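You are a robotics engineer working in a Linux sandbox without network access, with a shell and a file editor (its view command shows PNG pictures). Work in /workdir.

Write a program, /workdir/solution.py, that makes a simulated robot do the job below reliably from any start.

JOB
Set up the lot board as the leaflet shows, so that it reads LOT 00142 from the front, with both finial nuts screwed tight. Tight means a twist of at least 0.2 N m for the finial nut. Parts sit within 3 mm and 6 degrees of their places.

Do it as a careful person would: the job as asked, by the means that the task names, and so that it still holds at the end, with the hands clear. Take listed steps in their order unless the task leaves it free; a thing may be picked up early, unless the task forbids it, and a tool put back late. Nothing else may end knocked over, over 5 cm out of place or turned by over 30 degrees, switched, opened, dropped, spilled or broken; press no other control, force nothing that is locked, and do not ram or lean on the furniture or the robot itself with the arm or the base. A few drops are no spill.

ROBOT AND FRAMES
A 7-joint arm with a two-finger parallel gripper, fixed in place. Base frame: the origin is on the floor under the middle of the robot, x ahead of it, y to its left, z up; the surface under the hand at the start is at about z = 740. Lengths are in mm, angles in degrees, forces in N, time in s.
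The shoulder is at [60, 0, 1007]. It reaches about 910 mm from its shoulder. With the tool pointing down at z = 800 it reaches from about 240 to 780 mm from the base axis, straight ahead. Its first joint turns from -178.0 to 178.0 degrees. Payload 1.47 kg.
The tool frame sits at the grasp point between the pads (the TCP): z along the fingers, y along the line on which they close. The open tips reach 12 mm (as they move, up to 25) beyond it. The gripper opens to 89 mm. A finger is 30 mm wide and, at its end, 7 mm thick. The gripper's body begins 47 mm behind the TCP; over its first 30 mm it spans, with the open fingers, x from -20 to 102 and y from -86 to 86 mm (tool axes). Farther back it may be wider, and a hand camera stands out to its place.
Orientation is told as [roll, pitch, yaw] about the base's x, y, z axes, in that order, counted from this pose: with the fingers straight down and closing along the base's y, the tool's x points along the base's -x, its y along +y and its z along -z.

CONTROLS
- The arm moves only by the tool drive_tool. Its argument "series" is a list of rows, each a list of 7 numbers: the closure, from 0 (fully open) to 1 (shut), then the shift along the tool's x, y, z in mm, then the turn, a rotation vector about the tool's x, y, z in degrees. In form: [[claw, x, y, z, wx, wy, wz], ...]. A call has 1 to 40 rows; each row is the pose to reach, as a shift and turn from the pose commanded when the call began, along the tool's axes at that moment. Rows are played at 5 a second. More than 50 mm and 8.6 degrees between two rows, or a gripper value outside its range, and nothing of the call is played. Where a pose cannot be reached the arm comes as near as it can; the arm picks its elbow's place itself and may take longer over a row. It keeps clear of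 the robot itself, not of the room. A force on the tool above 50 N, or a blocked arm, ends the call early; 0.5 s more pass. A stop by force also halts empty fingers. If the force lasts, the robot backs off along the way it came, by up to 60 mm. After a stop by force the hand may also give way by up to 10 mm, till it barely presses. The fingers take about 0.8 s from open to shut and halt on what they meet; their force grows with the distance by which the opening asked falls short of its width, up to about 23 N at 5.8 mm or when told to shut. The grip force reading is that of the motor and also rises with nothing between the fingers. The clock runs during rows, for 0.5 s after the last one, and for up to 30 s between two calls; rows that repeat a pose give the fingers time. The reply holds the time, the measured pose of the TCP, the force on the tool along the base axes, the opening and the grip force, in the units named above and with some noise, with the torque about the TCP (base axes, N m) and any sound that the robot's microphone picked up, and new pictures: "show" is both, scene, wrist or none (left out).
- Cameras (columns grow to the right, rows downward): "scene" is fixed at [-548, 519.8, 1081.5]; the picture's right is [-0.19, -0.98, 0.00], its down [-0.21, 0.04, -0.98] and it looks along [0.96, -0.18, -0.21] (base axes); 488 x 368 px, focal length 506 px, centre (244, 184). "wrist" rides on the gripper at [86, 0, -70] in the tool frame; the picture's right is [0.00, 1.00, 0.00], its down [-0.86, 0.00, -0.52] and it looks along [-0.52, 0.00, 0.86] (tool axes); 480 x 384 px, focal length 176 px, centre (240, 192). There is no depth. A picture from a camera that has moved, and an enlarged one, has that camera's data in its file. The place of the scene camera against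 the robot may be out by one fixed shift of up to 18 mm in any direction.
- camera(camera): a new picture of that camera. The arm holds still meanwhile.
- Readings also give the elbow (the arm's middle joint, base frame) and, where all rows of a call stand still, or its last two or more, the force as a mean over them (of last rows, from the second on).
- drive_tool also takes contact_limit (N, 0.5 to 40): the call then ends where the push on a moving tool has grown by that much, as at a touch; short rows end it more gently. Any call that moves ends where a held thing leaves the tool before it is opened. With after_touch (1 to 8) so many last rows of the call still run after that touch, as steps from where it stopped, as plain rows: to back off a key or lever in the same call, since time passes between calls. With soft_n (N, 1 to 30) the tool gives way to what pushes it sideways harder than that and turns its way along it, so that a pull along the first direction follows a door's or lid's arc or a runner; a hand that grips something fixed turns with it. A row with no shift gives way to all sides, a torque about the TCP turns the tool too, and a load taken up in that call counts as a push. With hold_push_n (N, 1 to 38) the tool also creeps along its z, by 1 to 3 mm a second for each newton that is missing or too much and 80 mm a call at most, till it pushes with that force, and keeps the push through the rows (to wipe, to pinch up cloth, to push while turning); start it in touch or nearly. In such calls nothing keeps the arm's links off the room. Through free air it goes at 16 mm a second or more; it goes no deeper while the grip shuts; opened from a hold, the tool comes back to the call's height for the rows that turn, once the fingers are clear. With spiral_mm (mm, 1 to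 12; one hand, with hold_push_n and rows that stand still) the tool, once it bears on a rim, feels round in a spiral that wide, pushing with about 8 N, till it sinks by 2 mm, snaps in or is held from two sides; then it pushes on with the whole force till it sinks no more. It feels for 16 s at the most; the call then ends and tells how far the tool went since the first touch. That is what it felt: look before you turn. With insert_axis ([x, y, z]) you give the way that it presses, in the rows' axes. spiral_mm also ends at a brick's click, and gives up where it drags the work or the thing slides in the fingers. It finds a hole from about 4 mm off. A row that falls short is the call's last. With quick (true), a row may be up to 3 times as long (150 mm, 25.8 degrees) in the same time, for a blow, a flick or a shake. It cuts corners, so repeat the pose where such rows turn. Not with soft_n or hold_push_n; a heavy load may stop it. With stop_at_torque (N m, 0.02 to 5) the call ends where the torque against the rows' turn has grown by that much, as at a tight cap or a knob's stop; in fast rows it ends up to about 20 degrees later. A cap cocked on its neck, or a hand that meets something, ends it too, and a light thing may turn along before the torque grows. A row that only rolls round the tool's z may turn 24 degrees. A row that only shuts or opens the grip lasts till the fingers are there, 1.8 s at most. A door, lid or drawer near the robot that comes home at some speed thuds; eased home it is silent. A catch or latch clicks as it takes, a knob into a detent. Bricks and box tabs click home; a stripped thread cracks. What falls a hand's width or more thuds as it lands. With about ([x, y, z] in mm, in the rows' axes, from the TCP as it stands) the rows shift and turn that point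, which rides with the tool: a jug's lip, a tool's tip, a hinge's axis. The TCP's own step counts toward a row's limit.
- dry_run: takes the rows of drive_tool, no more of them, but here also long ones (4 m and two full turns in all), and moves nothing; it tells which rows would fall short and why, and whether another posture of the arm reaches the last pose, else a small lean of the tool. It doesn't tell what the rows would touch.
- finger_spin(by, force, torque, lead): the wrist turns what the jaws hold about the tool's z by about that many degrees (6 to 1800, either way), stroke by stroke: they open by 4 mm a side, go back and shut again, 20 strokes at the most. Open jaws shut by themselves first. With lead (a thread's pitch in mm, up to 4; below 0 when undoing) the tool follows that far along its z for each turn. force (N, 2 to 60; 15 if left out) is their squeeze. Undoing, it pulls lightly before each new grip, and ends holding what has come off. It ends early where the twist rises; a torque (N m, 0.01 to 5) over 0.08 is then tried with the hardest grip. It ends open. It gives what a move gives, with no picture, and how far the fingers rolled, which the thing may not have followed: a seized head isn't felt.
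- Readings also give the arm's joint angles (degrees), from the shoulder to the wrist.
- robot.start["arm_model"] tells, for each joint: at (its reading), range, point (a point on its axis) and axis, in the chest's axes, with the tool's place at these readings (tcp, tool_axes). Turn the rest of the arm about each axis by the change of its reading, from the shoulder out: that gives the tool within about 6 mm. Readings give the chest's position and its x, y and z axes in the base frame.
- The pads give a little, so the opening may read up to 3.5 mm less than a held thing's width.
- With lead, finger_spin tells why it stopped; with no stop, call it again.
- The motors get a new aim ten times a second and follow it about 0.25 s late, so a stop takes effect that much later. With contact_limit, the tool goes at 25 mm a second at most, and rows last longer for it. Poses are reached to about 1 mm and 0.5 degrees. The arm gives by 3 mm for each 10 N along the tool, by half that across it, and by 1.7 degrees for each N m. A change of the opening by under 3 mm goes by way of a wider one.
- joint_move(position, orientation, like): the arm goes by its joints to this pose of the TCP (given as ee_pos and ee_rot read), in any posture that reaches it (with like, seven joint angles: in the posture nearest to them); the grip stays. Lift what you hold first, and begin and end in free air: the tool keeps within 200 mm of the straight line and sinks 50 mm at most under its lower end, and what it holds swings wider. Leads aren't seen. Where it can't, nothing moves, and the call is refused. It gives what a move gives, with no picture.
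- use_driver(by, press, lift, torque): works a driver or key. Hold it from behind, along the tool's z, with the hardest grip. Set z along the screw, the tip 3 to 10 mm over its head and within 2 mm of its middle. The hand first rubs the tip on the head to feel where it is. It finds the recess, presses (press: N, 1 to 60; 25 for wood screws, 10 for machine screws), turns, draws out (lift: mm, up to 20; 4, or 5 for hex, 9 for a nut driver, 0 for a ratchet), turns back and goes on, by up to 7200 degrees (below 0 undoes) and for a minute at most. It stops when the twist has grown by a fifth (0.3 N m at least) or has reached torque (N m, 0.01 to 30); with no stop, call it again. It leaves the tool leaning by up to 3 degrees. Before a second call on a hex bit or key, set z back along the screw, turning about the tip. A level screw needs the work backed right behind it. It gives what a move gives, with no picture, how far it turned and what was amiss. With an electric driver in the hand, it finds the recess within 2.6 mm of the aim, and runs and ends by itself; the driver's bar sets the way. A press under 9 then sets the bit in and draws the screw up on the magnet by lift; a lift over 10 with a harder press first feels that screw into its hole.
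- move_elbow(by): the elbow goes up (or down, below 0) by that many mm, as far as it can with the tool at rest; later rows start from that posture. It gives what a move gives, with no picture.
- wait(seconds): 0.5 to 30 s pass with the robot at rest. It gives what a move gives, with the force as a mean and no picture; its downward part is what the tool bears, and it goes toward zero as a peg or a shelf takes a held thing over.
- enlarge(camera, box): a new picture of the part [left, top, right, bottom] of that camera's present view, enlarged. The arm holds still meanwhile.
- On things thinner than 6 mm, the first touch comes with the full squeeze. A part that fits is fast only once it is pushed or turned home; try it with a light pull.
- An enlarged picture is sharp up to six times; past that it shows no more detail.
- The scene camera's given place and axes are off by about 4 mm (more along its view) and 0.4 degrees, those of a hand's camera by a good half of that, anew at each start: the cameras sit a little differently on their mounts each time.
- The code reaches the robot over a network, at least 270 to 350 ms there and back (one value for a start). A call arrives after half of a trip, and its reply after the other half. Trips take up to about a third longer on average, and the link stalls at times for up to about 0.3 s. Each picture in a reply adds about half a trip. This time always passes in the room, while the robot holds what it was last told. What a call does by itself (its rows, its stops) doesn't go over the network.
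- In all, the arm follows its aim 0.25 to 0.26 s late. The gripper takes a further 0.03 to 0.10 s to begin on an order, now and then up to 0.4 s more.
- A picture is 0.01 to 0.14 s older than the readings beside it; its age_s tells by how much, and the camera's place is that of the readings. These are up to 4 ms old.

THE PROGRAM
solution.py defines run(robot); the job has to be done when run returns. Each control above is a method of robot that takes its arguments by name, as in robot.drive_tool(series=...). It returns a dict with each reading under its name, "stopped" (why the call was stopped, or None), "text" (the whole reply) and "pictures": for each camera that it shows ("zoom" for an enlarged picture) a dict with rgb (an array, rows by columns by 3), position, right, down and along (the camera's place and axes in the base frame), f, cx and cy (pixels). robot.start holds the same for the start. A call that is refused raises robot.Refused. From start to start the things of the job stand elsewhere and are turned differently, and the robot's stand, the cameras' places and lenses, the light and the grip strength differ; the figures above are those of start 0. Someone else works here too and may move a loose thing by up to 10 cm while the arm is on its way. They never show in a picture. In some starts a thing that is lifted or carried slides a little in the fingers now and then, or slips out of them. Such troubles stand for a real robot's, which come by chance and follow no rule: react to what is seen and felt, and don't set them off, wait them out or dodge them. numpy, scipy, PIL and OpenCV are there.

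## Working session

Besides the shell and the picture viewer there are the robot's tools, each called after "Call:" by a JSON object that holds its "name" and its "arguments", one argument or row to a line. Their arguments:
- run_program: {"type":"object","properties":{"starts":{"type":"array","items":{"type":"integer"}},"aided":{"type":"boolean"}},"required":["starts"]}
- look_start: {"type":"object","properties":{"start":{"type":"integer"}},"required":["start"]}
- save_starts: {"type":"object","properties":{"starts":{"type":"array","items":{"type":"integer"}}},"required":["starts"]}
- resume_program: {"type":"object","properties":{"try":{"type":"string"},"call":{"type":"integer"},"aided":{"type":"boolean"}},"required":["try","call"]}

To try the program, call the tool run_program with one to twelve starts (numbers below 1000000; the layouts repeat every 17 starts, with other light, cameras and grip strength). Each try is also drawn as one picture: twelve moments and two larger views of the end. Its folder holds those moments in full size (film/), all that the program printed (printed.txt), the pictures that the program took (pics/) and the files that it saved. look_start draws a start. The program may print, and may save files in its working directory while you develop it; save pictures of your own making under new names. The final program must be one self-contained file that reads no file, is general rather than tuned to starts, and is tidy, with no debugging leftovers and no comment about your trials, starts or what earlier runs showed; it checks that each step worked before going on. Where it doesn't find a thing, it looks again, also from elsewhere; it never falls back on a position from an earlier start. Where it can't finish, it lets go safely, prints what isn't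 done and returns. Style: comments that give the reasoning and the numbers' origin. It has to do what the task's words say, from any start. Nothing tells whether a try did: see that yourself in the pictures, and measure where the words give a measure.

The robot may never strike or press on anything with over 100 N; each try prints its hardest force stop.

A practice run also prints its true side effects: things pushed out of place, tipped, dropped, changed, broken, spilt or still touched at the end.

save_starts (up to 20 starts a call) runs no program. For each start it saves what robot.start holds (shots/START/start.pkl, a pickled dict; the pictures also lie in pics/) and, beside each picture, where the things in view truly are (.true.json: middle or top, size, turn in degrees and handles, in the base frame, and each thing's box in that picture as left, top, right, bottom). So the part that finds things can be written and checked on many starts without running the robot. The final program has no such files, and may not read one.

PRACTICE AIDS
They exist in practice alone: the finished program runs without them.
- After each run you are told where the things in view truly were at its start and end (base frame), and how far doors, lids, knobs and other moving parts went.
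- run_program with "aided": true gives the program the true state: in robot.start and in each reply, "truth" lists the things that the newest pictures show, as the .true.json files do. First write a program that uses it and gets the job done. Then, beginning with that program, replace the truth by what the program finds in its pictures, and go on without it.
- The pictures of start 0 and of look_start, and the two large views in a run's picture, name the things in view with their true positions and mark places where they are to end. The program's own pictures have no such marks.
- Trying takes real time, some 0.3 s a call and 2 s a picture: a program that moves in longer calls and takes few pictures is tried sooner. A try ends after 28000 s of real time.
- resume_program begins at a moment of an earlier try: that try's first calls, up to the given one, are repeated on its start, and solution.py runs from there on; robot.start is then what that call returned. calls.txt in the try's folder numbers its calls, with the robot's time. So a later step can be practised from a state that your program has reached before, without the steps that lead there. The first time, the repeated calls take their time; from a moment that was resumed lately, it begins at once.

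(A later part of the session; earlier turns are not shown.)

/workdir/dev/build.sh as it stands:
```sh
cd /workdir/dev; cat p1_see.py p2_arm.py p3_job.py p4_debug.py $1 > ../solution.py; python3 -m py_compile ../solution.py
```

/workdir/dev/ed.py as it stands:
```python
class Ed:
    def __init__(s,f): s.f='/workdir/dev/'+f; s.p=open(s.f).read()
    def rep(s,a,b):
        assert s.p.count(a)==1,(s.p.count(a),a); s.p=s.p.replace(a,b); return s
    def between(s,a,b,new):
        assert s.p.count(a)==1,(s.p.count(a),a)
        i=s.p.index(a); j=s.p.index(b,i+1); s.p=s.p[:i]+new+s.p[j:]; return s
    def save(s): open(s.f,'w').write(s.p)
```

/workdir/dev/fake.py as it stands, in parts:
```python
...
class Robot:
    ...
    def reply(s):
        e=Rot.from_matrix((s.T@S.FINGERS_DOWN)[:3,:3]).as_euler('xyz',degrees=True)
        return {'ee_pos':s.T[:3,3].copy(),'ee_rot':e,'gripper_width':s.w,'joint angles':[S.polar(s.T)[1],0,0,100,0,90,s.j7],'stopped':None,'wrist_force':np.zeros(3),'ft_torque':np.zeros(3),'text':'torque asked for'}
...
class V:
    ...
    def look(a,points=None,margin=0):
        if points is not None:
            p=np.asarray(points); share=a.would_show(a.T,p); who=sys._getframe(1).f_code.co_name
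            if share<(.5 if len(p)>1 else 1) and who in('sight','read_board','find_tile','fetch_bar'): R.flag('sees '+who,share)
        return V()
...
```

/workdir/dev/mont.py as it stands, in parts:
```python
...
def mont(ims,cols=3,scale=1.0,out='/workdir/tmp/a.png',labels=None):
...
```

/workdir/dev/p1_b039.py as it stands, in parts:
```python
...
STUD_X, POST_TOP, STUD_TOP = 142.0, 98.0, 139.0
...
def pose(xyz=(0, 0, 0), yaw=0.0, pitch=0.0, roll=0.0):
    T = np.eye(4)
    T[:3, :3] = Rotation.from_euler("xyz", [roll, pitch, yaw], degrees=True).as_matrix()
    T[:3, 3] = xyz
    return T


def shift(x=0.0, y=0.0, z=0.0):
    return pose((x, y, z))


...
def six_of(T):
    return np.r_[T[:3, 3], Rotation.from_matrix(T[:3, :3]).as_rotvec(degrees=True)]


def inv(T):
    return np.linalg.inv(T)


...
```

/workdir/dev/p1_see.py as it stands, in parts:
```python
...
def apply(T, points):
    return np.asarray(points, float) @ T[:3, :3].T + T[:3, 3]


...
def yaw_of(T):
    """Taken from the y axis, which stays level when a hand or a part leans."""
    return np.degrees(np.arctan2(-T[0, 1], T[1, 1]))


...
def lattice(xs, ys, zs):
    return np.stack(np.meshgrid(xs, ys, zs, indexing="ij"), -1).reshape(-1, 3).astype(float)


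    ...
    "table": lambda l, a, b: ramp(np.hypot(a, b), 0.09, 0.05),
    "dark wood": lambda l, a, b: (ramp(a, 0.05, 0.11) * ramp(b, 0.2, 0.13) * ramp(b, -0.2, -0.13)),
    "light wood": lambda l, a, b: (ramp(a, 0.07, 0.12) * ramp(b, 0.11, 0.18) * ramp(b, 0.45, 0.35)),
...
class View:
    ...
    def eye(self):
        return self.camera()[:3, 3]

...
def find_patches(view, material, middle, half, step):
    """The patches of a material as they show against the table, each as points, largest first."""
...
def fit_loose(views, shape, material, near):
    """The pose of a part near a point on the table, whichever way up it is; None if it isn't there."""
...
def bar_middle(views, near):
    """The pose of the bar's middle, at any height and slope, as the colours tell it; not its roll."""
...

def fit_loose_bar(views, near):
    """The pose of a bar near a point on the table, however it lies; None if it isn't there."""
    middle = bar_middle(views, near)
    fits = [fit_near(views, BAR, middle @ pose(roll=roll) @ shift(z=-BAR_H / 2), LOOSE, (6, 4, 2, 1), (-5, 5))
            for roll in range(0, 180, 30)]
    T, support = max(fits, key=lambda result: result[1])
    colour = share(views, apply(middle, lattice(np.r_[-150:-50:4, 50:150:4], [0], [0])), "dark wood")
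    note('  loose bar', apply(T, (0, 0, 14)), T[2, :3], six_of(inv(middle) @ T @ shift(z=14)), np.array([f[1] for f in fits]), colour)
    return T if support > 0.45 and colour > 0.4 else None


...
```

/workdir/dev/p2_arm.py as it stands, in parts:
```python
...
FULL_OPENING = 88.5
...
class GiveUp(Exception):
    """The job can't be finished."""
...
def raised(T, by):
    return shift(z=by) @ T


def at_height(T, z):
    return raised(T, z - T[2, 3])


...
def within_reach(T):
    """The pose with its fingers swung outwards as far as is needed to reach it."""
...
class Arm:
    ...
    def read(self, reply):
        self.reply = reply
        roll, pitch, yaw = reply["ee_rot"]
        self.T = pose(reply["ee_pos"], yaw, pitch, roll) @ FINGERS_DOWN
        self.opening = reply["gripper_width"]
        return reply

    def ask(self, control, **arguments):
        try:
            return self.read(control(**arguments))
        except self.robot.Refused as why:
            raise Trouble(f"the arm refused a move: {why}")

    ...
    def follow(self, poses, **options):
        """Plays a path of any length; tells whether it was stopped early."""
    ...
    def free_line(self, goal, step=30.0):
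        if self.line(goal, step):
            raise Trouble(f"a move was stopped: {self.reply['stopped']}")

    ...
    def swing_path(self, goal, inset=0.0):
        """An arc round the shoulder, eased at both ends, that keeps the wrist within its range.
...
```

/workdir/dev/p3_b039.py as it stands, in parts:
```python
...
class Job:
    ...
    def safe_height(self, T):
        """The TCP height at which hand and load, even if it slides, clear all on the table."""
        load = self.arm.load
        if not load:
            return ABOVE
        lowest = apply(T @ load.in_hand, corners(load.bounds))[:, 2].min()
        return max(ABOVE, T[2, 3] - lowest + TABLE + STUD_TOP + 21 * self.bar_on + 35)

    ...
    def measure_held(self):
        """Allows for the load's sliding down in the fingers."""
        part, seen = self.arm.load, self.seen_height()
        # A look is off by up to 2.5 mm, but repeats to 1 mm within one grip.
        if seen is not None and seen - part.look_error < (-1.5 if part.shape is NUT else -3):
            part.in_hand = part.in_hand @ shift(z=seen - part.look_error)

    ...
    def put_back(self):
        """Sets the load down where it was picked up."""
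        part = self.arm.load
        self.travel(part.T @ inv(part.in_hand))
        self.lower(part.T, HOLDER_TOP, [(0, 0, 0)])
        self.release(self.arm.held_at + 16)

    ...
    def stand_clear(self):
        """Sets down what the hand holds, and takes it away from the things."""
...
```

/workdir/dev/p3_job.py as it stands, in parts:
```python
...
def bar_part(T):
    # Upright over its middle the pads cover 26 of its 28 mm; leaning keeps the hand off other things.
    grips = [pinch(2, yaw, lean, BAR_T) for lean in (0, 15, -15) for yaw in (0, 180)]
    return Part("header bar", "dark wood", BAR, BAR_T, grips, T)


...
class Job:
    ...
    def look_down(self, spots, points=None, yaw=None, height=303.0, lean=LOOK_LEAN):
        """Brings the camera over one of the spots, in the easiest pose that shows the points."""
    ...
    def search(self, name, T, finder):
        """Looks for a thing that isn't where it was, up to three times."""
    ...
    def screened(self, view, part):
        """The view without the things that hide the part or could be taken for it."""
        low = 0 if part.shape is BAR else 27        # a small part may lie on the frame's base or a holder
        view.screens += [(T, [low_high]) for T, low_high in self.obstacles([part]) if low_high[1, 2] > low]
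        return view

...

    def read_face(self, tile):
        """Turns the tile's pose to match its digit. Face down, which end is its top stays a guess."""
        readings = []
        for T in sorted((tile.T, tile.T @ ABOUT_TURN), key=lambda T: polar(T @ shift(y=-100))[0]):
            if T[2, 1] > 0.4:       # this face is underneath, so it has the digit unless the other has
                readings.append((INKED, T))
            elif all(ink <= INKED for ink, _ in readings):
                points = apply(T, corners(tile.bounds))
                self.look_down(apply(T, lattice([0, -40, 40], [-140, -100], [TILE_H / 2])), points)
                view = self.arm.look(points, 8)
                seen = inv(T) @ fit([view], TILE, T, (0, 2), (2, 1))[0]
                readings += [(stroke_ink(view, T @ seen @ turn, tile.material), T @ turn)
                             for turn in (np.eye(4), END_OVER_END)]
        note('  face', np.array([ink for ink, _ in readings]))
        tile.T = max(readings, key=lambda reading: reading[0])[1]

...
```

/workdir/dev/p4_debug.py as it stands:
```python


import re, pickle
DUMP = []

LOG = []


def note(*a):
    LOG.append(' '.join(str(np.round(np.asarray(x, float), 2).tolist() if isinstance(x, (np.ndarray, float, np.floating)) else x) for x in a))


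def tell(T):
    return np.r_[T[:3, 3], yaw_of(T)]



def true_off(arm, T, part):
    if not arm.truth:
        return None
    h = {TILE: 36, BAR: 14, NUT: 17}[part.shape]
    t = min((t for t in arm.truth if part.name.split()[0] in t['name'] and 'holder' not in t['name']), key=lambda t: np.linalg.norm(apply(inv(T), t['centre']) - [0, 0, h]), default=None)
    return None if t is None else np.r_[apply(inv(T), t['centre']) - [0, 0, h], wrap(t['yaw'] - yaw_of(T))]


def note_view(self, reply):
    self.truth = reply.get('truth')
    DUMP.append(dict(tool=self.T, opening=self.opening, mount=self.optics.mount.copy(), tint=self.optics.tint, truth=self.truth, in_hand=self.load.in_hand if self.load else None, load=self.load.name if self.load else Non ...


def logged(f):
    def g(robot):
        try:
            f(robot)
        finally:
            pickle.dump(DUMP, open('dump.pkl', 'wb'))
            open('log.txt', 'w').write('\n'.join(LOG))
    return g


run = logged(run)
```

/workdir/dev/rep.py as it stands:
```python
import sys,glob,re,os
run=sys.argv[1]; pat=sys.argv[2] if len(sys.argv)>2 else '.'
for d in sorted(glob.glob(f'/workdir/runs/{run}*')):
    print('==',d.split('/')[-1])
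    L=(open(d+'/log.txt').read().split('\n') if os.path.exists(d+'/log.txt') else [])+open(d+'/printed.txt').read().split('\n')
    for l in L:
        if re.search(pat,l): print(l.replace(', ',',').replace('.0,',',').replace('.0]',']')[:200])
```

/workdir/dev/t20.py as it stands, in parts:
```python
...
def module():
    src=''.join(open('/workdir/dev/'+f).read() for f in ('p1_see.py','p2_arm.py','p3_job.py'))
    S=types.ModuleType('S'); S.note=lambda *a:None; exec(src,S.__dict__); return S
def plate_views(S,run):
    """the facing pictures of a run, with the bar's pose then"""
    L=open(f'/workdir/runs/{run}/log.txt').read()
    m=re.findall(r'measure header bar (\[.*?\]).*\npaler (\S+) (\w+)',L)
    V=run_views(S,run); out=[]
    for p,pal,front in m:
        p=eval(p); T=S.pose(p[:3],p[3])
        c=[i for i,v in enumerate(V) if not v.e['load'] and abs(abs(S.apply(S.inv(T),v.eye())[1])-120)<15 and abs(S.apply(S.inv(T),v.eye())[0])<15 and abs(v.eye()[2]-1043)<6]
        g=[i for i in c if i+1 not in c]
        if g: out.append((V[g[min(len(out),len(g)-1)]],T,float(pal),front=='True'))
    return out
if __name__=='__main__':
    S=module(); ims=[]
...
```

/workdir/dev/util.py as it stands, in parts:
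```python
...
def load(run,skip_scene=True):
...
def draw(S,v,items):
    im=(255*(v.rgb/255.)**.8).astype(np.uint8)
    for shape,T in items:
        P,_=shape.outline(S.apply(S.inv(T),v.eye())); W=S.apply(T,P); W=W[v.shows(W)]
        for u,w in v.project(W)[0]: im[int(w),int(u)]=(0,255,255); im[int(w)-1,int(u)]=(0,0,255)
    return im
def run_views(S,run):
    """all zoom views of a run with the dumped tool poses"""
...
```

```bash
cd /workdir/dev
cat > e7.py <<'E'


# practice harness: picks the bar and lets go of it, again and again
_rng = np.random.default_rng()
ROUNDS = 3


def drop(self, spot, n):
    arm, part = self.arm, self.arm.load
    goal = self.frame @ spot @ inv(part.in_hand)
    up = at_height(arm.T, self.safe_height(arm.T))
    arm.free_line(up)
    self.measure_held()
    path = arm.swing_path(at_height(goal, self.safe_height(goal)))
    k = 1 if n == 0 else max(1, int(_rng.uniform(0.15, 1.0) * len(path)))
    if k > 3:
        arm.follow(path[:k - 3])
    rest = [within_reach(T) for T in path[max(0, k - 3):k + 3]]
    if n == 0:
        arm.free_line(raised(arm.T, -60) @ pose(roll=_rng.choice([-25, 25])))
        rest = [arm.T] * 5
    wide = 1 - (arm.opening + 8) / FULL_OPENING
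    rows = [[float(1 if i < 2 else wide), *map(float, six_of(inv(arm.T) @ T))] for i, T in enumerate(rest)]
    arm.ask(self.robot.drive_tool, series=rows)
    arm.claw, arm.load = wide, None
    part.T, part.lost = arm.T @ part.in_hand, True
    note('FORCED', part.name, k, len(path), tell(part.T), arm.reply['time_s'])


def trial(robot):
    job = Job(robot)
    job.persist(job.survey)
    if robot.start['time_s'] > 100:
        job.filled = set(range(5))
    job.persist(job.calibrate)
    spot = shift(z=POST_TOP)
    try:
        for n in range(ROUNDS + 1):
            job.persist(job.fetch_bar, spot)
            note('HELD', job.arm.reply['time_s'])
            if n < ROUNDS and job.arm.load:
                drop(job, spot, n)
        job.persist(job.set_bar)
        print('all rounds done')
    except GiveUp as why:
        print('gave up in round', n, why)
    job.stand_clear()


run = logged(trial)


def persist(self, step, *args):
    for _ in range(3):
        try:
            if self.arm.load and self.arm.load.lost:
                self.put_back()
            return step(*args)
        except Trouble as why:
            note('TROUBLE', why, tell(self.arm.T), self.arm.reply['time_s'])
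    raise GiveUp("three times")


Job.persist = persist
E
cd ..; sh dev/build.sh e7.py; cd dev; OMP_NUM_THREADS=1 python3 fake.py 20 70
```

```text
25 {'bar near': 205.7}
29 {'bar near': 218.5}
38 {'tile3 room': 1.7}
45 {'tile0 room': 2.5, 'bar near': 209.4}
55 {'tile0 room': 2.5}
56 {'bar near': 215.2}
60 {'bar near': 191.0}
63 {'tile3 room': 1.7}
65 {'tile0 room': 2.5}
9 of 50 flagged
```

Call:
{"name": "run_program", "arguments": {
  "starts": [72,73,74,75],
  "aided": true
}}

```text
start 72: the program crashed; ended at 157 s after 68 calls; force stops 0; side effects: none; picture: runs/040_start72/film.png
truly, at the start (base frame, mm): lot board frame middle [465.0, 274.0, 809.0], turned -46.0 degrees; number zero tile middle [300.0, 553.0, 782.0], turned -56.0 degrees; number zero tile middle [754.0, -49.0, 782.0], turned -34.0 degrees; number one tile middle [615.0, 46.0, 782.0], turned -34.0 degrees; number four tile middle [269.0, 599.0, 782.0], turned -56.0 degrees; number two tile middle [662.0, 15.0, 782.0], turned -34.0 degrees; header bar middle [388.0, 155.0, 754.0], turned 153.0 degrees; finial nut middle [186.0, 375.0, 757.0], turned 150.0 degrees; finial nut middle [500.0, -49.0, 757.0], turned 170.0 degrees; number seven tile middle [332.0, 506.0, 782.0], turned -56.0 degrees; leaflet middle [589.0, 386.0, 873.0], turned -46.0 degrees; tile holder middle [300.0, 553.0, 752.0], turned -56.0 degrees
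truly, at the end (base frame, mm): lot board frame middle [465.0, 274.0, 809.0], turned -46.0 degrees; number zero tile middle [300.0, 553.0, 782.0], turned -56.0 degrees; number zero tile middle [754.0, -49.0, 782.0], turned -34.0 degrees; number one tile middle [615.0, 46.0, 782.0], turned -34.0 degrees; number four tile middle [269.0, 599.0, 782.0], turned -56.0 degrees; number two tile middle [662.0, 15.0, 782.0], turned -34.0 degrees; header bar middle [425.0, 223.0, 751.0], turned 134.0 degrees; finial nut middle [186.0, 375.0, 757.0], turned 150.0 degrees; finial nut middle [500.0, -49.0, 757.0], turned 170.0 degrees; leaflet middle [589.0, 386.0, 873.0], turned -46.0 degrees; number seven tile middle [332.0, 506.0, 782.0], turned -56.0 degrees; tile holder middle [300.0, 553.0, 752.0], turned -56.0 degrees
ct cause of the following exception:

Traceback (most recent call last):
  File "solution.py", line 2175, in g
    f(robot)
    ~^^^^^^^
  File "solution.py", line 2221, in trial
    job.persist(job.fetch_bar, spot)
    ~~~~~~~~~~~^^^^^^^^^^^^^^^^^^^^^
  File "solution.py", line 2240, in persist
    return step(*args)
  File "solution.py", line 1938, in fetch_bar
    self.recover(bar, [self.frame @ spot])
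    ~~~~~~~~~~~~^^^^^^^^^^^^^^^^^^^^^^^^^^
  File "solution.py", line 1815, in recover
    self.hunt(part)
    ~~~~~~~~~^^^^^^
  File "solution.py", line 1622, in hunt
    if self.examine(part, near):
       ~~~~~~~~~~~~^^^^^^^^^^^^
  File "solution.py", line 1638, in examine
    T = fit_loose_bar(views, near) if large else fit_loose(views, part.shape, part.material, near)
        ~~~~~~~~~~~~~^^^^^^^^^^^^^
  File "solution.py", line 798, in fit_loose_bar
    middle = bar_middle(views, near)
  File "solution.py", line 791, in bar_middle
    best = differential_evolution(misfit, [(-160, 160), (-160, 160), (8, 130), (-20, 200), (-30, 30)], "rand1bin",
RuntimeError: The map-like callable must be of the form f(func, iterable), returning a sequence of numbers the same length as 'iterable'

start 73: the program crashed; ended at 128 s after 52 calls; force stops 0; side effects: none; picture: runs/040_start73/film.png
truly, at the start (base frame, mm): lot board frame middle [419.0, 316.0, 809.0], turned 141.0 degrees; number zero tile middle [206.0, 569.0, 782.0], turned -25.0 degrees; number zero tile middle [738.0, 41.0, 782.0], turned -35.0 degrees; number one tile middle [601.0, 139.0, 782.0], turned -35.0 degrees; number four tile middle [155.0, 592.0, 782.0], turned -25.0 degrees; number two tile middle [647.0, 106.0, 782.0], turned -35.0 degrees; header bar middle [544.0, 377.0, 754.0], turned -45.0 degrees; finial nut middle [347.0, 220.0, 757.0], turned -157.0 degrees; finial nut middle [479.0, 106.0, 757.0], turned -156.0 degrees; number seven tile middle [256.0, 545.0, 782.0], turned -25.0 degrees; tile holder middle [206.0, 569.0, 752.0], turned -25.0 degrees; leaflet middle [590.0, 567.0, 873.0], turned -36.0 degrees
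truly, at the end (base frame, mm): lot board frame middle [419.0, 316.0, 809.0], turned 141.0 degrees; number zero tile middle [206.0, 569.0, 782.0], turned -25.0 degrees; number zero tile middle [738.0, 41.0, 782.0], turned -35.0 degrees; number one tile middle [601.0, 139.0, 782.0], turned -35.0 degrees; number four tile middle [155.0, 592.0, 782.0], turned -25.0 degrees; number two tile middle [647.0, 106.0, 782.0], turned -35.0 degrees; header bar middle [544.0, 377.0, 754.0], turned -45.0 degrees; finial nut middle [347.0, 220.0, 757.0], turned -157.0 degrees; finial nut middle [479.0, 106.0, 757.0], turned -156.0 degrees; number nine tile middle [692.0, 74.0, 782.0], turned -35.0 degrees; tile holder middle [670.0, 90.0, 752.0], turned -35.0 degrees; leaflet middle [590.0, 567.0, 873.0], turned -36.0 degrees
ct cause of the following exception:

Traceback (most recent call last):
  File "solution.py", line 2175, in g
    f(robot)
    ~^^^^^^^
  File "solution.py", line 2221, in trial
    job.persist(job.fetch_bar, spot)
    ~~~~~~~~~~~^^^^^^^^^^^^^^^^^^^^^
  File "solution.py", line 2240, in persist
    return step(*args)
  File "solution.py", line 1938, in fetch_bar
    self.recover(bar, [self.frame @ spot])
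    ~~~~~~~~~~~~^^^^^^^^^^^^^^^^^^^^^^^^^^
  File "solution.py", line 1815, in recover
    self.hunt(part)
    ~~~~~~~~~^^^^^^
  File "solution.py", line 1622, in hunt
    if self.examine(part, near):
       ~~~~~~~~~~~~^^^^^^^^^^^^
  File "solution.py", line 1638, in examine
    T = fit_loose_bar(views, near) if large else fit_loose(views, part.shape, part.material, near)
        ~~~~~~~~~~~~~^^^^^^^^^^^^^
  File "solution.py", line 798, in fit_loose_bar
    middle = bar_middle(views, near)
  File "solution.py", line 791, in bar_middle
    best = differential_evolution(misfit, [(-160, 160), (-160, 160), (8, 130), (-20, 200), (-30, 30)], "rand1bin",
RuntimeError: The map-like callable must be of the form f(func, iterable), returning a sequence of numbers the same length as 'iterable'

start 74: the program crashed; ended at 139 s after 64 calls; force stops 0; side effects: none; picture: runs/040_start74/film.png
truly, at the start (base frame, mm): lot board frame middle [427.0, -126.0, 809.0], turned -93.0 degrees; number zero tile middle [459.0, 162.0, 782.0], turned -72.0 degrees; number zero tile middle [479.0, -551.0, 782.0], turned -114.0 degrees; number one tile middle [548.0, -397.0, 782.0], turned -114.0 degrees; number four tile middle [442.0, 216.0, 782.0], turned -72.0 degrees; number two tile middle [525.0, -448.0, 782.0], turned -114.0 degrees; header bar middle [264.0, -286.0, 754.0], turned -98.0 degrees; finial nut middle [321.0, 51.0, 757.0], turned 93.0 degrees; finial nut middle [357.0, -402.0, 757.0], turned 60.0 degrees; number nine tile middle [502.0, -500.0, 782.0], turned -114.0 degrees
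truly, at the end (base frame, mm): lot board frame middle [427.0, -126.0, 809.0], turned -93.0 degrees; number zero tile middle [459.0, 162.0, 782.0], turned -72.0 degrees; number zero tile middle [479.0, -551.0, 782.0], turned -114.0 degrees; number one tile middle [548.0, -397.0, 782.0], turned -114.0 degrees; number four tile middle [442.0, 216.0, 782.0], turned -72.0 degrees; number two tile middle [525.0, -448.0, 782.0], turned -114.0 degrees; header bar middle [256.0, -281.0, 751.0], turned -102.0 degrees; finial nut middle [321.0, 51.0, 757.0], turned 93.0 degrees; finial nut middle [357.0, -402.0, 757.0], turned 60.0 degrees; number seven tile middle [476.0, 109.0, 782.0], turned -72.0 degrees; tile holder middle [459.0, 162.0, 752.0], turned -72.0 degrees
ct cause of the following exception:

Traceback (most recent call last):
  File "solution.py", line 2175, in g
    f(robot)
    ~^^^^^^^
  File "solution.py", line 2221, in trial
    job.persist(job.fetch_bar, spot)
    ~~~~~~~~~~~^^^^^^^^^^^^^^^^^^^^^
  File "solution.py", line 2240, in persist
    return step(*args)
  File "solution.py", line 1938, in fetch_bar
    self.recover(bar, [self.frame @ spot])
    ~~~~~~~~~~~~^^^^^^^^^^^^^^^^^^^^^^^^^^
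  File "solution.py", line 1815, in recover
    self.hunt(part)
    ~~~~~~~~~^^^^^^
  File "solution.py", line 1622, in hunt
    if self.examine(part, near):
       ~~~~~~~~~~~~^^^^^^^^^^^^
  File "solution.py", line 1638, in examine
    T = fit_loose_bar(views, near) if large else fit_loose(views, part.shape, part.material, near)
        ~~~~~~~~~~~~~^^^^^^^^^^^^^
  File "solution.py", line 798, in fit_loose_bar
    middle = bar_middle(views, near)
  File "solution.py", line 791, in bar_middle
    best = differential_evolution(misfit, [(-160, 160), (-160, 160), (8, 130), (-20, 200), (-30, 30)], "rand1bin",
RuntimeError: The map-like callable must be of the form f(func, iterable), returning a sequence of numbers the same length as 'iterable'

start 75: the program crashed; ended at 147 s after 66 calls; force stops 0; side effects: none; picture: runs/040_start75/film.png
truly, at the start (base frame, mm): lot board frame middle [334.0, 440.0, 809.0], turned -58.0 degrees; number zero tile middle [65.0, 629.0, 782.0], turned -13.0 degrees; number zero tile middle [537.0, 93.0, 782.0], turned -55.0 degrees; number one tile middle [439.0, 229.0, 782.0], turned -55.0 degrees; number four tile middle [11.0, 642.0, 782.0], turned -13.0 degrees; number two tile middle [472.0, 184.0, 782.0], turned -55.0 degrees; header bar middle [207.0, 403.0, 754.0], turned 133.0 degrees; finial nut middle [-1.0, 466.0, 757.0], turned -65.0 degrees; finial nut middle [337.0, 221.0, 757.0], turned 43.0 degrees; number seven tile middle [120.0, 616.0, 782.0], turned -13.0 degrees; tile holder middle [65.0, 629.0, 752.0], turned -13.0 degrees
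truly, at the end (base frame, mm): lot board frame middle [334.0, 440.0, 809.0], turned -58.0 degrees; number zero tile middle [65.0, 629.0, 782.0], turned -13.0 degrees; number zero tile middle [537.0, 93.0, 782.0], turned -55.0 degrees; number one tile middle [439.0, 229.0, 782.0], turned -55.0 degrees; number four tile middle [11.0, 642.0, 782.0], turned -13.0 degrees; number two tile middle [472.0, 184.0, 782.0], turned -55.0 degrees; header bar middle [156.0, 351.0, 751.0], turned 134.0 degrees; finial nut middle [-1.0, 466.0, 757.0], turned -65.0 degrees; finial nut middle [337.0, 221.0, 757.0], turned 43.0 degrees; number seven tile middle [120.0, 616.0, 782.0], turned -13.0 degrees; tile holder middle [65.0, 629.0, 752.0], turned -13.0 degrees
ct cause of the following exception:

Traceback (most recent call last):
  File "solution.py", line 2175, in g
    f(robot)
    ~^^^^^^^
  File "solution.py", line 2221, in trial
    job.persist(job.fetch_bar, spot)
    ~~~~~~~~~~~^^^^^^^^^^^^^^^^^^^^^
  File "solution.py", line 2240, in persist
    return step(*args)
  File "solution.py", line 1938, in fetch_bar
    self.recover(bar, [self.frame @ spot])
    ~~~~~~~~~~~~^^^^^^^^^^^^^^^^^^^^^^^^^^
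  File "solution.py", line 1815, in recover
    self.hunt(part)
    ~~~~~~~~~^^^^^^
  File "solution.py", line 1622, in hunt
    if self.examine(part, near):
       ~~~~~~~~~~~~^^^^^^^^^^^^
  File "solution.py", line 1638, in examine
    T = fit_loose_bar(views, near) if large else fit_loose(views, part.shape, part.material, near)
        ~~~~~~~~~~~~~^^^^^^^^^^^^^
  File "solution.py", line 798, in fit_loose_bar
    middle = bar_middle(views, near)
  File "solution.py", line 791, in bar_middle
    best = differential_evolution(misfit, [(-160, 160), (-160, 160), (8, 130), (-20, 200), (-30, 30)], "rand1bin",
RuntimeError: The map-like callable must be of the form f(func, iterable), returning a sequence of numbers the same length as 'iterable'
```

```bash
cd /workdir/dev; cat > t21.py <<'E'
"""offline: fit_loose_bar on the examine views of a run; usage t21.py RUN"""
import sys,re,time,ast
from t20 import *
S=module(); S.note=lambda *a:print(*[np.round(x,2) if isinstance(x,(np.ndarray,float)) else x for x in a])
np.set_printoptions(suppress=True,linewidth=200)
def cases(run):
    V=run_views(S,run); L=open(f'/workdir/runs/{run}/log.txt').read()
    f=eval(re.search(r'calibrate 0 (\[.*?\])',L).group(1)); j=S.Job.__new__(S.Job)
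    j.frame=S.pose(f[:3],f[3]); j.walls=[]; j.bar_on=False; j.nuts=[]; j.bar=S.bar_part(j.frame); j.arm=types.SimpleNamespace(load=None)
    l=eval(re.search(r'leaflet (\[.*?\])',L).group(1)); j.leaflet=S.pose(l[:3],l[3])
    h=ast.literal_eval('['+re.search(r'holders (.*)',L).group(1).replace(') (','),(')+']'); j.holders=[(S.pose(p[:3],p[3]),n,t) for p,n,t in h]
    high=[i for i,v in enumerate(V) if abs(v.eye()[2]-1140)<8 and abs(v.f-301.7)<2]
    runs=np.split(high,np.flatnonzero(np.diff(high)>1)+1)
    for r in runs:
        if len(r)<4: continue
        vs=[j.screened(V[i],j.bar) for i in r[:4]]
        p=[p for p in S.find_patches(vs[0],'dark wood',vs[0].eye(),300,2) if .1<4*len(p)/9420<2]
        yield vs[1:],p[0].mean(0)
if __name__=='__main__':
    ims=[]
    for run in sys.argv[1:]:
      for d in sorted(glob.glob('/workdir/runs/'+run+'*')):
        for vs,near in cases(d.split('/')[-1]):
            t=time.time(); T=S.fit_loose_bar(vs,near)
            tr=[x for v in vs for x in (v.e['truth'] or []) if 'header' in x['name']]
            print(d[-8:],round(time.time()-t,1),'s',tr and (tr[0]['centre'],tr[0]['yaw']), T is not None and S.yaw_of(T))
            ims+=[draw(S,v,[(S.BAR,T)] if T is not None else []) for v in vs]
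    mont(ims[-12:],3,1 if len(ims)<10 else .8)
E
python3 t21.py 040 2>&1 | head -30
```

```text
Traceback (most recent call last):
TypeError: bar_middle.<locals>.misfit() takes 1 positional argument but 9 were given

The above exception was the direct cause of the following exception:

Traceback (most recent call last):
TypeError: The map-like callable must be of the form f(func, iterable)

The above exception was the direct cause of the following exception:

Traceback (most recent call last):
  File "/workdir/dev/t21.py", line 24, in <module>
    t=time.time(); T=S.fit_loose_bar(vs,near)
                     ~~~~~~~~~~~~~~~^^^^^^^^^
  File "<string>", line 798, in fit_loose_bar
```

```bash
cd /workdir/dev; python3 - <<'E'
from ed import Ed
e=Ed('p1_see.py')
e.between('''    best = differential_evolution(''','''    return pose(near + best.x''','''    ranges = [(-160, 160), (-160, 160), (8, 130), (-20, 200), (-30, 30)]       # x, y, height, yaw, slope
    best = differential_evolution(misfit, ranges, strategy="rand1bin", maxiter=300, popsize=60, seed=0,
                                  polish=False, updating="deferred", vectorized=True)
''')
e.save()
E
python3 t21.py 040 2>&1 | tail -12
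```

```text
  loose bar [425.   222.48 751.76] [0.01 1.   0.04] [ 1.91 -2.69 -3.65 87.83  0.83 -1.84] [0.46 0.37 0.81 0.69 0.7  0.35] 1.0
_start72 1.7 s ([425.0, 223.0, 751.0], 134.0) 148.61032784222135
  loose bar [545.33 376.98 752.61] [ 0.01 -0.01  1.  ] [ 0.77 -0.33 -6.42 -0.64  1.94 -0.05] [0.63 0.35 0.42 0.5  0.39 0.32] 0.94
_start73 2.0 s ([544.0, 377.0, 754.0], -45.0) 134.26700633628673
  loose bar [ 255.42 -281.81  750.4 ] [ 0.    1.   -0.05] [-1.25  5.63 -9.73 92.69  1.38 -2.15] [0.29 0.3  0.63 0.8  0.31 0.34] 0.56
_start74 2.6 s ([256.0, -281.0, 751.0], -102.0) -103.61541960243433
  loose bar [155.22 350.01 750.58] [-0.    1.   -0.01] [-4.49  4.35 -0.65 90.32 -0.48 -0.17] [0.31 0.33 0.95 0.95 0.37 0.4 ] 0.99
_start75 1.9 s ([156.0, 351.0, 751.0], 134.0) -13.790613252224468
```

View /workdir/tmp/a.png

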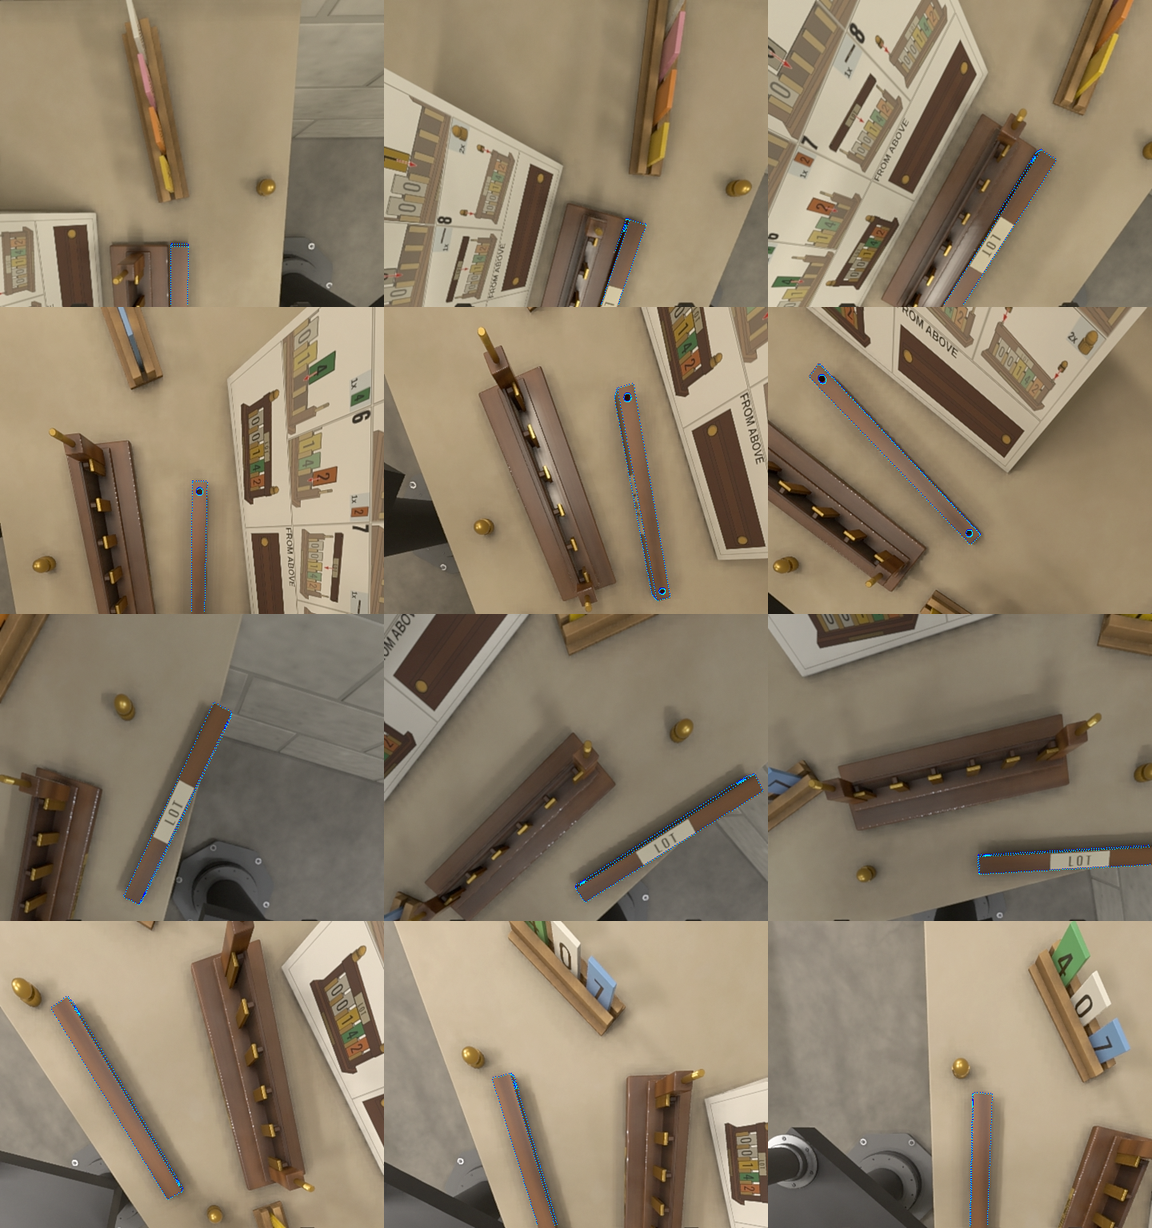

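```bash
cd /workdir/dev; python3 - <<'E'
from ed import Ed
e=Ed('p1_see.py')
e.rep('''def fit_loose_bar(views, near):
    """The pose of a bar near a point on the table, however it lies; None if it isn't there."""
    middle = bar_middle(views, near)
''','''def fit_loose_bar(views, middle):
    """The bar's pose, up to the half turns that only its plate tells; None if it isn't there."""
''')
e.save()
e=Ed('p3_job.py')
e.rep('''        T = fit_loose_bar(views, near) if large else fit_loose(views, part.shape, part.material, near)
''','''        T = self.measure_fallen_bar(views, near) if large else fit_loose(views, part.shape, part.material, near)
''')
e.rep('''    def read_face(self, tile):''','''    def measure_fallen_bar(self, views, near):
        """The first views may show only an end, so the whole bar is then seen from both its sides."""
        middle = bar_middle(views, near)
        axis = apply(middle, lattice(np.arange(-160, 161, 40), [0], [0]))
        for side in (-1, 1):
            with suppress(Trouble):
                self.look_down(apply(middle, lattice([0, -40, 40], [110 * side, 60 * side], [0])), axis)
                views.append(self.screened(self.arm.look(axis, 30), self.bar))
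        return fit_loose_bar(views, middle)

    def read_face(self, tile):''')
e.save()
E
sed -i 's/T=S.fit_loose_bar(vs,near)/T=S.fit_loose_bar(vs,S.bar_middle(vs[:3],near))/' t21.py; cd ..; sh dev/build.sh e7.py
```

```text
(no output)
```

Call:
{"name": "run_program", "arguments": {
  "starts": [72,74,75],
  "aided": true
}}

```text
start 72: the program ran to its end; ended at 1389 s after 581 calls; force stops 1, the hardest at 52 N; side effects: none; picture: runs/041_start72/film.png
truly, at the start (base frame, mm): lot board frame middle [465.0, 274.0, 809.0], turned -46.0 degrees; number zero tile middle [300.0, 553.0, 782.0], turned -56.0 degrees; number zero tile middle [754.0, -49.0, 782.0], turned -34.0 degrees; number one tile middle [615.0, 46.0, 782.0], turned -34.0 degrees; number four tile middle [269.0, 599.0, 782.0], turned -56.0 degrees; number two tile middle [662.0, 15.0, 782.0], turned -34.0 degrees; header bar middle [388.0, 155.0, 754.0], turned 153.0 degrees; finial nut middle [186.0, 375.0, 757.0], turned 150.0 degrees; finial nut middle [500.0, -49.0, 757.0], turned 170.0 degrees; number seven tile middle [332.0, 506.0, 782.0], turned -56.0 degrees; leaflet middle [589.0, 386.0, 873.0], turned -46.0 degrees; tile holder middle [300.0, 553.0, 752.0], turned -56.0 degrees
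truly, at the end (base frame, mm): lot board frame middle [511.0, 311.0, 809.0], turned -29.0 degrees; number zero tile middle [300.0, 553.0, 782.0], turned -56.0 degrees; number zero tile middle [754.0, -49.0, 782.0], turned -34.0 degrees; number one tile middle [615.0, 46.0, 782.0], turned -34.0 degrees; number four tile middle [269.0, 599.0, 782.0], turned -56.0 degrees; number two tile middle [662.0, 15.0, 782.0], turned -34.0 degrees; header bar middle [411.0, 134.0, 751.0], turned 135.0 degrees; finial nut middle [186.0, 375.0, 757.0], turned 150.0 degrees; finial nut middle [500.0, -49.0, 757.0], turned 170.0 degrees
gave up in round 1 three times

start 74: the program ran to its end; ended at 1746 s after 739 calls; force stops 0; side effects: none; picture: runs/041_start74/film.png
truly, at the start (base frame, mm): lot board frame middle [427.0, -126.0, 809.0], turned -93.0 degrees; number zero tile middle [459.0, 162.0, 782.0], turned -72.0 degrees; number zero tile middle [479.0, -551.0, 782.0], turned -114.0 degrees; number one tile middle [548.0, -397.0, 782.0], turned -114.0 degrees; number four tile middle [442.0, 216.0, 782.0], turned -72.0 degrees; number two tile middle [525.0, -448.0, 782.0], turned -114.0 degrees; header bar middle [264.0, -286.0, 754.0], turned -98.0 degrees; finial nut middle [321.0, 51.0, 757.0], turned 93.0 degrees; finial nut middle [357.0, -402.0, 757.0], turned 60.0 degrees; number nine tile middle [502.0, -500.0, 782.0], turned -114.0 degrees
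truly, at the end (base frame, mm): lot board frame middle [427.0, -126.0, 809.0], turned -93.0 degrees; number zero tile middle [459.0, 162.0, 782.0], turned -72.0 degrees; number zero tile middle [479.0, -551.0, 782.0], turned -114.0 degrees; number one tile middle [548.0, -397.0, 782.0], turned -114.0 degrees; number four tile middle [442.0, 216.0, 782.0], turned -72.0 degrees; number two tile middle [525.0, -448.0, 782.0], turned -114.0 degrees; header bar middle [299.0, -308.0, 751.0], turned 90.0 degrees; finial nut middle [321.0, 51.0, 757.0], turned 93.0 degrees; finial nut middle [357.0, -402.0, 757.0], turned 60.0 degrees
gave up in round 1 three times

start 75: the program ran to its end; ended at 751 s after 355 calls; force stops 0; side effects: lb header was dropped, not set down; picture: runs/041_start75/film.png
truly, at the start (base frame, mm): lot board frame middle [334.0, 440.0, 809.0], turned -58.0 degrees; number zero tile middle [65.0, 629.0, 782.0], turned -13.0 degrees; number zero tile middle [537.0, 93.0, 782.0], turned -55.0 degrees; number one tile middle [439.0, 229.0, 782.0], turned -55.0 degrees; number four tile middle [11.0, 642.0, 782.0], turned -13.0 degrees; number two tile middle [472.0, 184.0, 782.0], turned -55.0 degrees; header bar middle [207.0, 403.0, 754.0], turned 133.0 degrees; finial nut middle [-1.0, 466.0, 757.0], turned -65.0 degrees; finial nut middle [337.0, 221.0, 757.0], turned 43.0 degrees; number seven tile middle [120.0, 616.0, 782.0], turned -13.0 degrees; tile holder middle [65.0, 629.0, 752.0], turned -13.0 degrees
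truly, at the end (base frame, mm): lot board frame middle [334.0, 440.0, 809.0], turned -59.0 degrees; number zero tile middle [65.0, 629.0, 782.0], turned -13.0 degrees; number zero tile middle [537.0, 93.0, 782.0], turned -55.0 degrees; number one tile middle [439.0, 229.0, 782.0], turned -55.0 degrees; number four tile middle [11.0, 642.0, 782.0], turned -13.0 degrees; number two tile middle [472.0, 184.0, 782.0], turned -55.0 degrees; header bar middle [204.0, 289.0, 757.0], turned 22.0 degrees; finial nut middle [-1.0, 466.0, 757.0], turned -65.0 degrees; finial nut middle [337.0, 221.0, 757.0], turned 43.0 degrees
gave up in round 3 three times
```

```bash
cd /workdir; python3 dev/rep.py 041_start72 'right|move|loose|letters|joints|out|TROUBLE|STOP|FORCED|HELD|gripped|held|SHORT' | cut -c1-190 | head -60
```

```text
== 041_start72
  gripped 22.0 [-0.57,0.77,-0.3,-0.1,0.2,-0.07] [0.9,0.5,0]
  held header bar -3.77 0.63 far -3.74 0.63 22.0 true [0.85,-0.33,-0,0.1]
HELD 138.7
  held header bar -1.31 1.0 far -1.3 1.0 22.0 true [-0.29,-0.57,-0.5,0.1]
FORCED header bar 1 37 [382.05,141.75,866.29,152.7] 145.3
  loose bar [365.49,124.83,754.21] [0.01,0.01,1] [2.91,-1.4,2.04,0.77,-1.62,-1.08] [0.69,0.35,0.38,0.39,0.46,0.24] 0.9
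  letters [0,0,0] [0,0,0]
  letters [0,0,0] [0,0,0]
  letters [2.62,4.73,2.26] [-12.56,0.97,16.06]
  right 180 740.0 2551.33 157.93 [410.48,133.99,740,-45]
  move [-25,0,26.5] 70.21
  gripped 21.9 [0.04,0.67,-0.3,0.1,0,-0.01] [0.2,0,0.2]
  held header bar 5.33 0.65 far 5.32 0.65 21.9 true [-0.67,-0.05,-0,-179.6]
  joints [26.8,-3.3,-7.2,153.2,-0.6,29.9,32.5] true [-0.22,0.1,31.3,-179.6]
  joints [53.6,5.8,-27.9,150.7,6.4,24.3,-115.1] [0.73,-0.26,-0.3,-0,-0.1,-0.1] 21.9 [-0.1,0.3,-0.6]
  loose bar [409.87,133.17,753.2] [0,0,1] [-5.41,0.1,0.49,0.13,-0.69,-0.23] [0.67,0.33,0.46,0.33,0.4,0.3] 0.83
  letters [2.33,4.62,2.27] [-13.02,0.54,15.6]
  right 180 740.0 157.9 157.93 [410.48,133.99,740,-45]
  gripped 22.1 [0.14,0.1,-0.6,0.4,-0.2,-0.21] [-0.2,0.1,1.3]
  held header bar 4.79 0.79 far 4.86 0.75 22.1 true [-1.2,0.13,-0,179.7]
  joints [42.7,-2.3,-22.2,148.4,-0.9,33.4,66] true [-0.77,-0.94,30.01,179.7]
  joints [46.2,44.7,-20.6,90,-1.6,96.4,70.3] [1.96,23.71,-13.06,3.7,0.03,0.35] 22.1 [-5.5,-1.5,32.4]
STOP stopped in row 13: the force on the tool passed its limit at 52 N (the readings are from after the stop); the commanded pose is now the measured one [464.6,183.2,793.1,134.07] 27.2 319.
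TROUBLE a move was stopped: stopped in row 13: the force on the tool passed its limit at 52 N (the readings are from after the stop); the commanded pose is now the measured one [464.6,183.2,
  loose bar [417.26,137.41,753.21] [0,0.02,1] [5.32,-4.02,-4.96,1.06,-3.35,-0.43] [0.71,0.55,0.28,0.34,0.42,0.23] 0.83
  letters [2.32,4.66,2.27] [-13.52,0.08,15.13]
  right 180 740.0 169.37 157.93 [410.48,133.99,740,-45]
  gripped 22.1 [-0.38,0.15,0.2,0,0,0.26] [-0.1,-1,2.2]
  held header bar 1.24 1.0 far 1.24 1.0 22.1 true [-0.62,-0.34,0,179.6]
  joints [50.8,-0.2,-29.8,146.2,-0.2,33.9,69.8] true [-1.3,0.13,30.3,179.6]
  joints [46.7,54.9,-24.5,80.2,3.8,101.6,69.1] [-0.7,0.09,0.29,0,0.03,-0.02] 22.1 [-0.5,0.3,-1.5]
  out [-13.3,-7.8,9.6] [44,61,-23.5,65.3,4.9,107.8,69.7]
  loose bar [433.54,152.07,750.98] [0,1,-0.01] [5.1,-4.05,-9.15,90.53,-0.05,0.78] [0.3,0.25,0.24,0.9,0.89,0.27] 1.0
  letters [0,0,0] [0,0,0]
  letters [0,0,0] [0,0,0]
  right -90 740.0 3760.28 157.9 [410.48,133.99,740,-45]
  move [0,0,26.5] 24.93
  gripped 28.1 [-0.63,0.45,0.4,0.2,-0.2,0.02] [0.3,-0.7,0.5]
  held header bar -0.67 1.0 far -0.67 1.0 28.1 true [1.05,0,-0.18,-0.01]
  joints [122.6,-31.3,-101.9,139.1,-46.9,44.5,-75.9] true [0.84,-30.6,-0.13,-0.01]
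  joints [64,9.1,-41.2,148.4,14.6,25.4,55.1] [0.65,0.33,0.3,0.1,-0.2,0.1] 28.1 [-0.1,-0.3,1.1]
  loose bar [411.05,131.54,750.54] [0,1,-0] [6.66,-3.1,-0.33,90.2,0.62,1.17] [0.38,0.28,0.37,0.88,0.55,0.27] 0.88
  letters [0,0,0] [0,0,0]
  letters [0,0,0] [0,0,0]
  right -90 740.0 4770.42 157.9 [410.48,133.99,740,-45]
  move [0,0,26.5] 52.97
  gripped 28.0 [0.49,0.7,0,-0.1,0.2,0.03] [-0.1,0.7,0.5]
  held header bar -0.38 1.0 far -14.87 0.39 28.0 true [1.07,-0,0.31,-179.92]
  joints [71.9,1.5,-51.2,148.6,1.8,30.5,64.2] true [1.5,-29.9,1.21,-179.92]
  joints [116,-48.6,-99.2,142.8,-67.5,53.1,-67.5] [0.27,0.44,0.1,-0.1,0.2,-0.2] 28.0 [-0.4,0.4,1.2]
  loose bar [411.05,132.24,750.62] [0,1,-0.01] [-4.41,2.86,-2,90.79,-0.43,-1.75] [0.37,0.23,0.92,0.92,0.37,0.32] 0.99
  letters [0,0.07,4.23] [0,6.56,15.51]
  letters [0,0,0] [0,0,0]
  right -90 740.0 4740.03 157.9 [410.48,133.99,740,-45]
  move [0,0,26.5] 52.44
  gripped 28.2 [-0.08,0.13,0.2,-0.2,0.1,-0.11] [0.3,-0.4,1.5]
  held header bar -0.47 1.0 far -4.0 0.0 28.2 true [1.29,-0,-0.01,-0.24]
  joints [-1.4,1.3,21.8,148.2,-1.2,30.8,66.1] true [2.41,-29.9,0.45,26.31]
  joints [24.1,6.9,-3,148.3,0.5,25.2,-114.3] [0.27,0.87,0.2,0.4,-0,-0] 28.2 [-1.1,0.3,0.7]
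```

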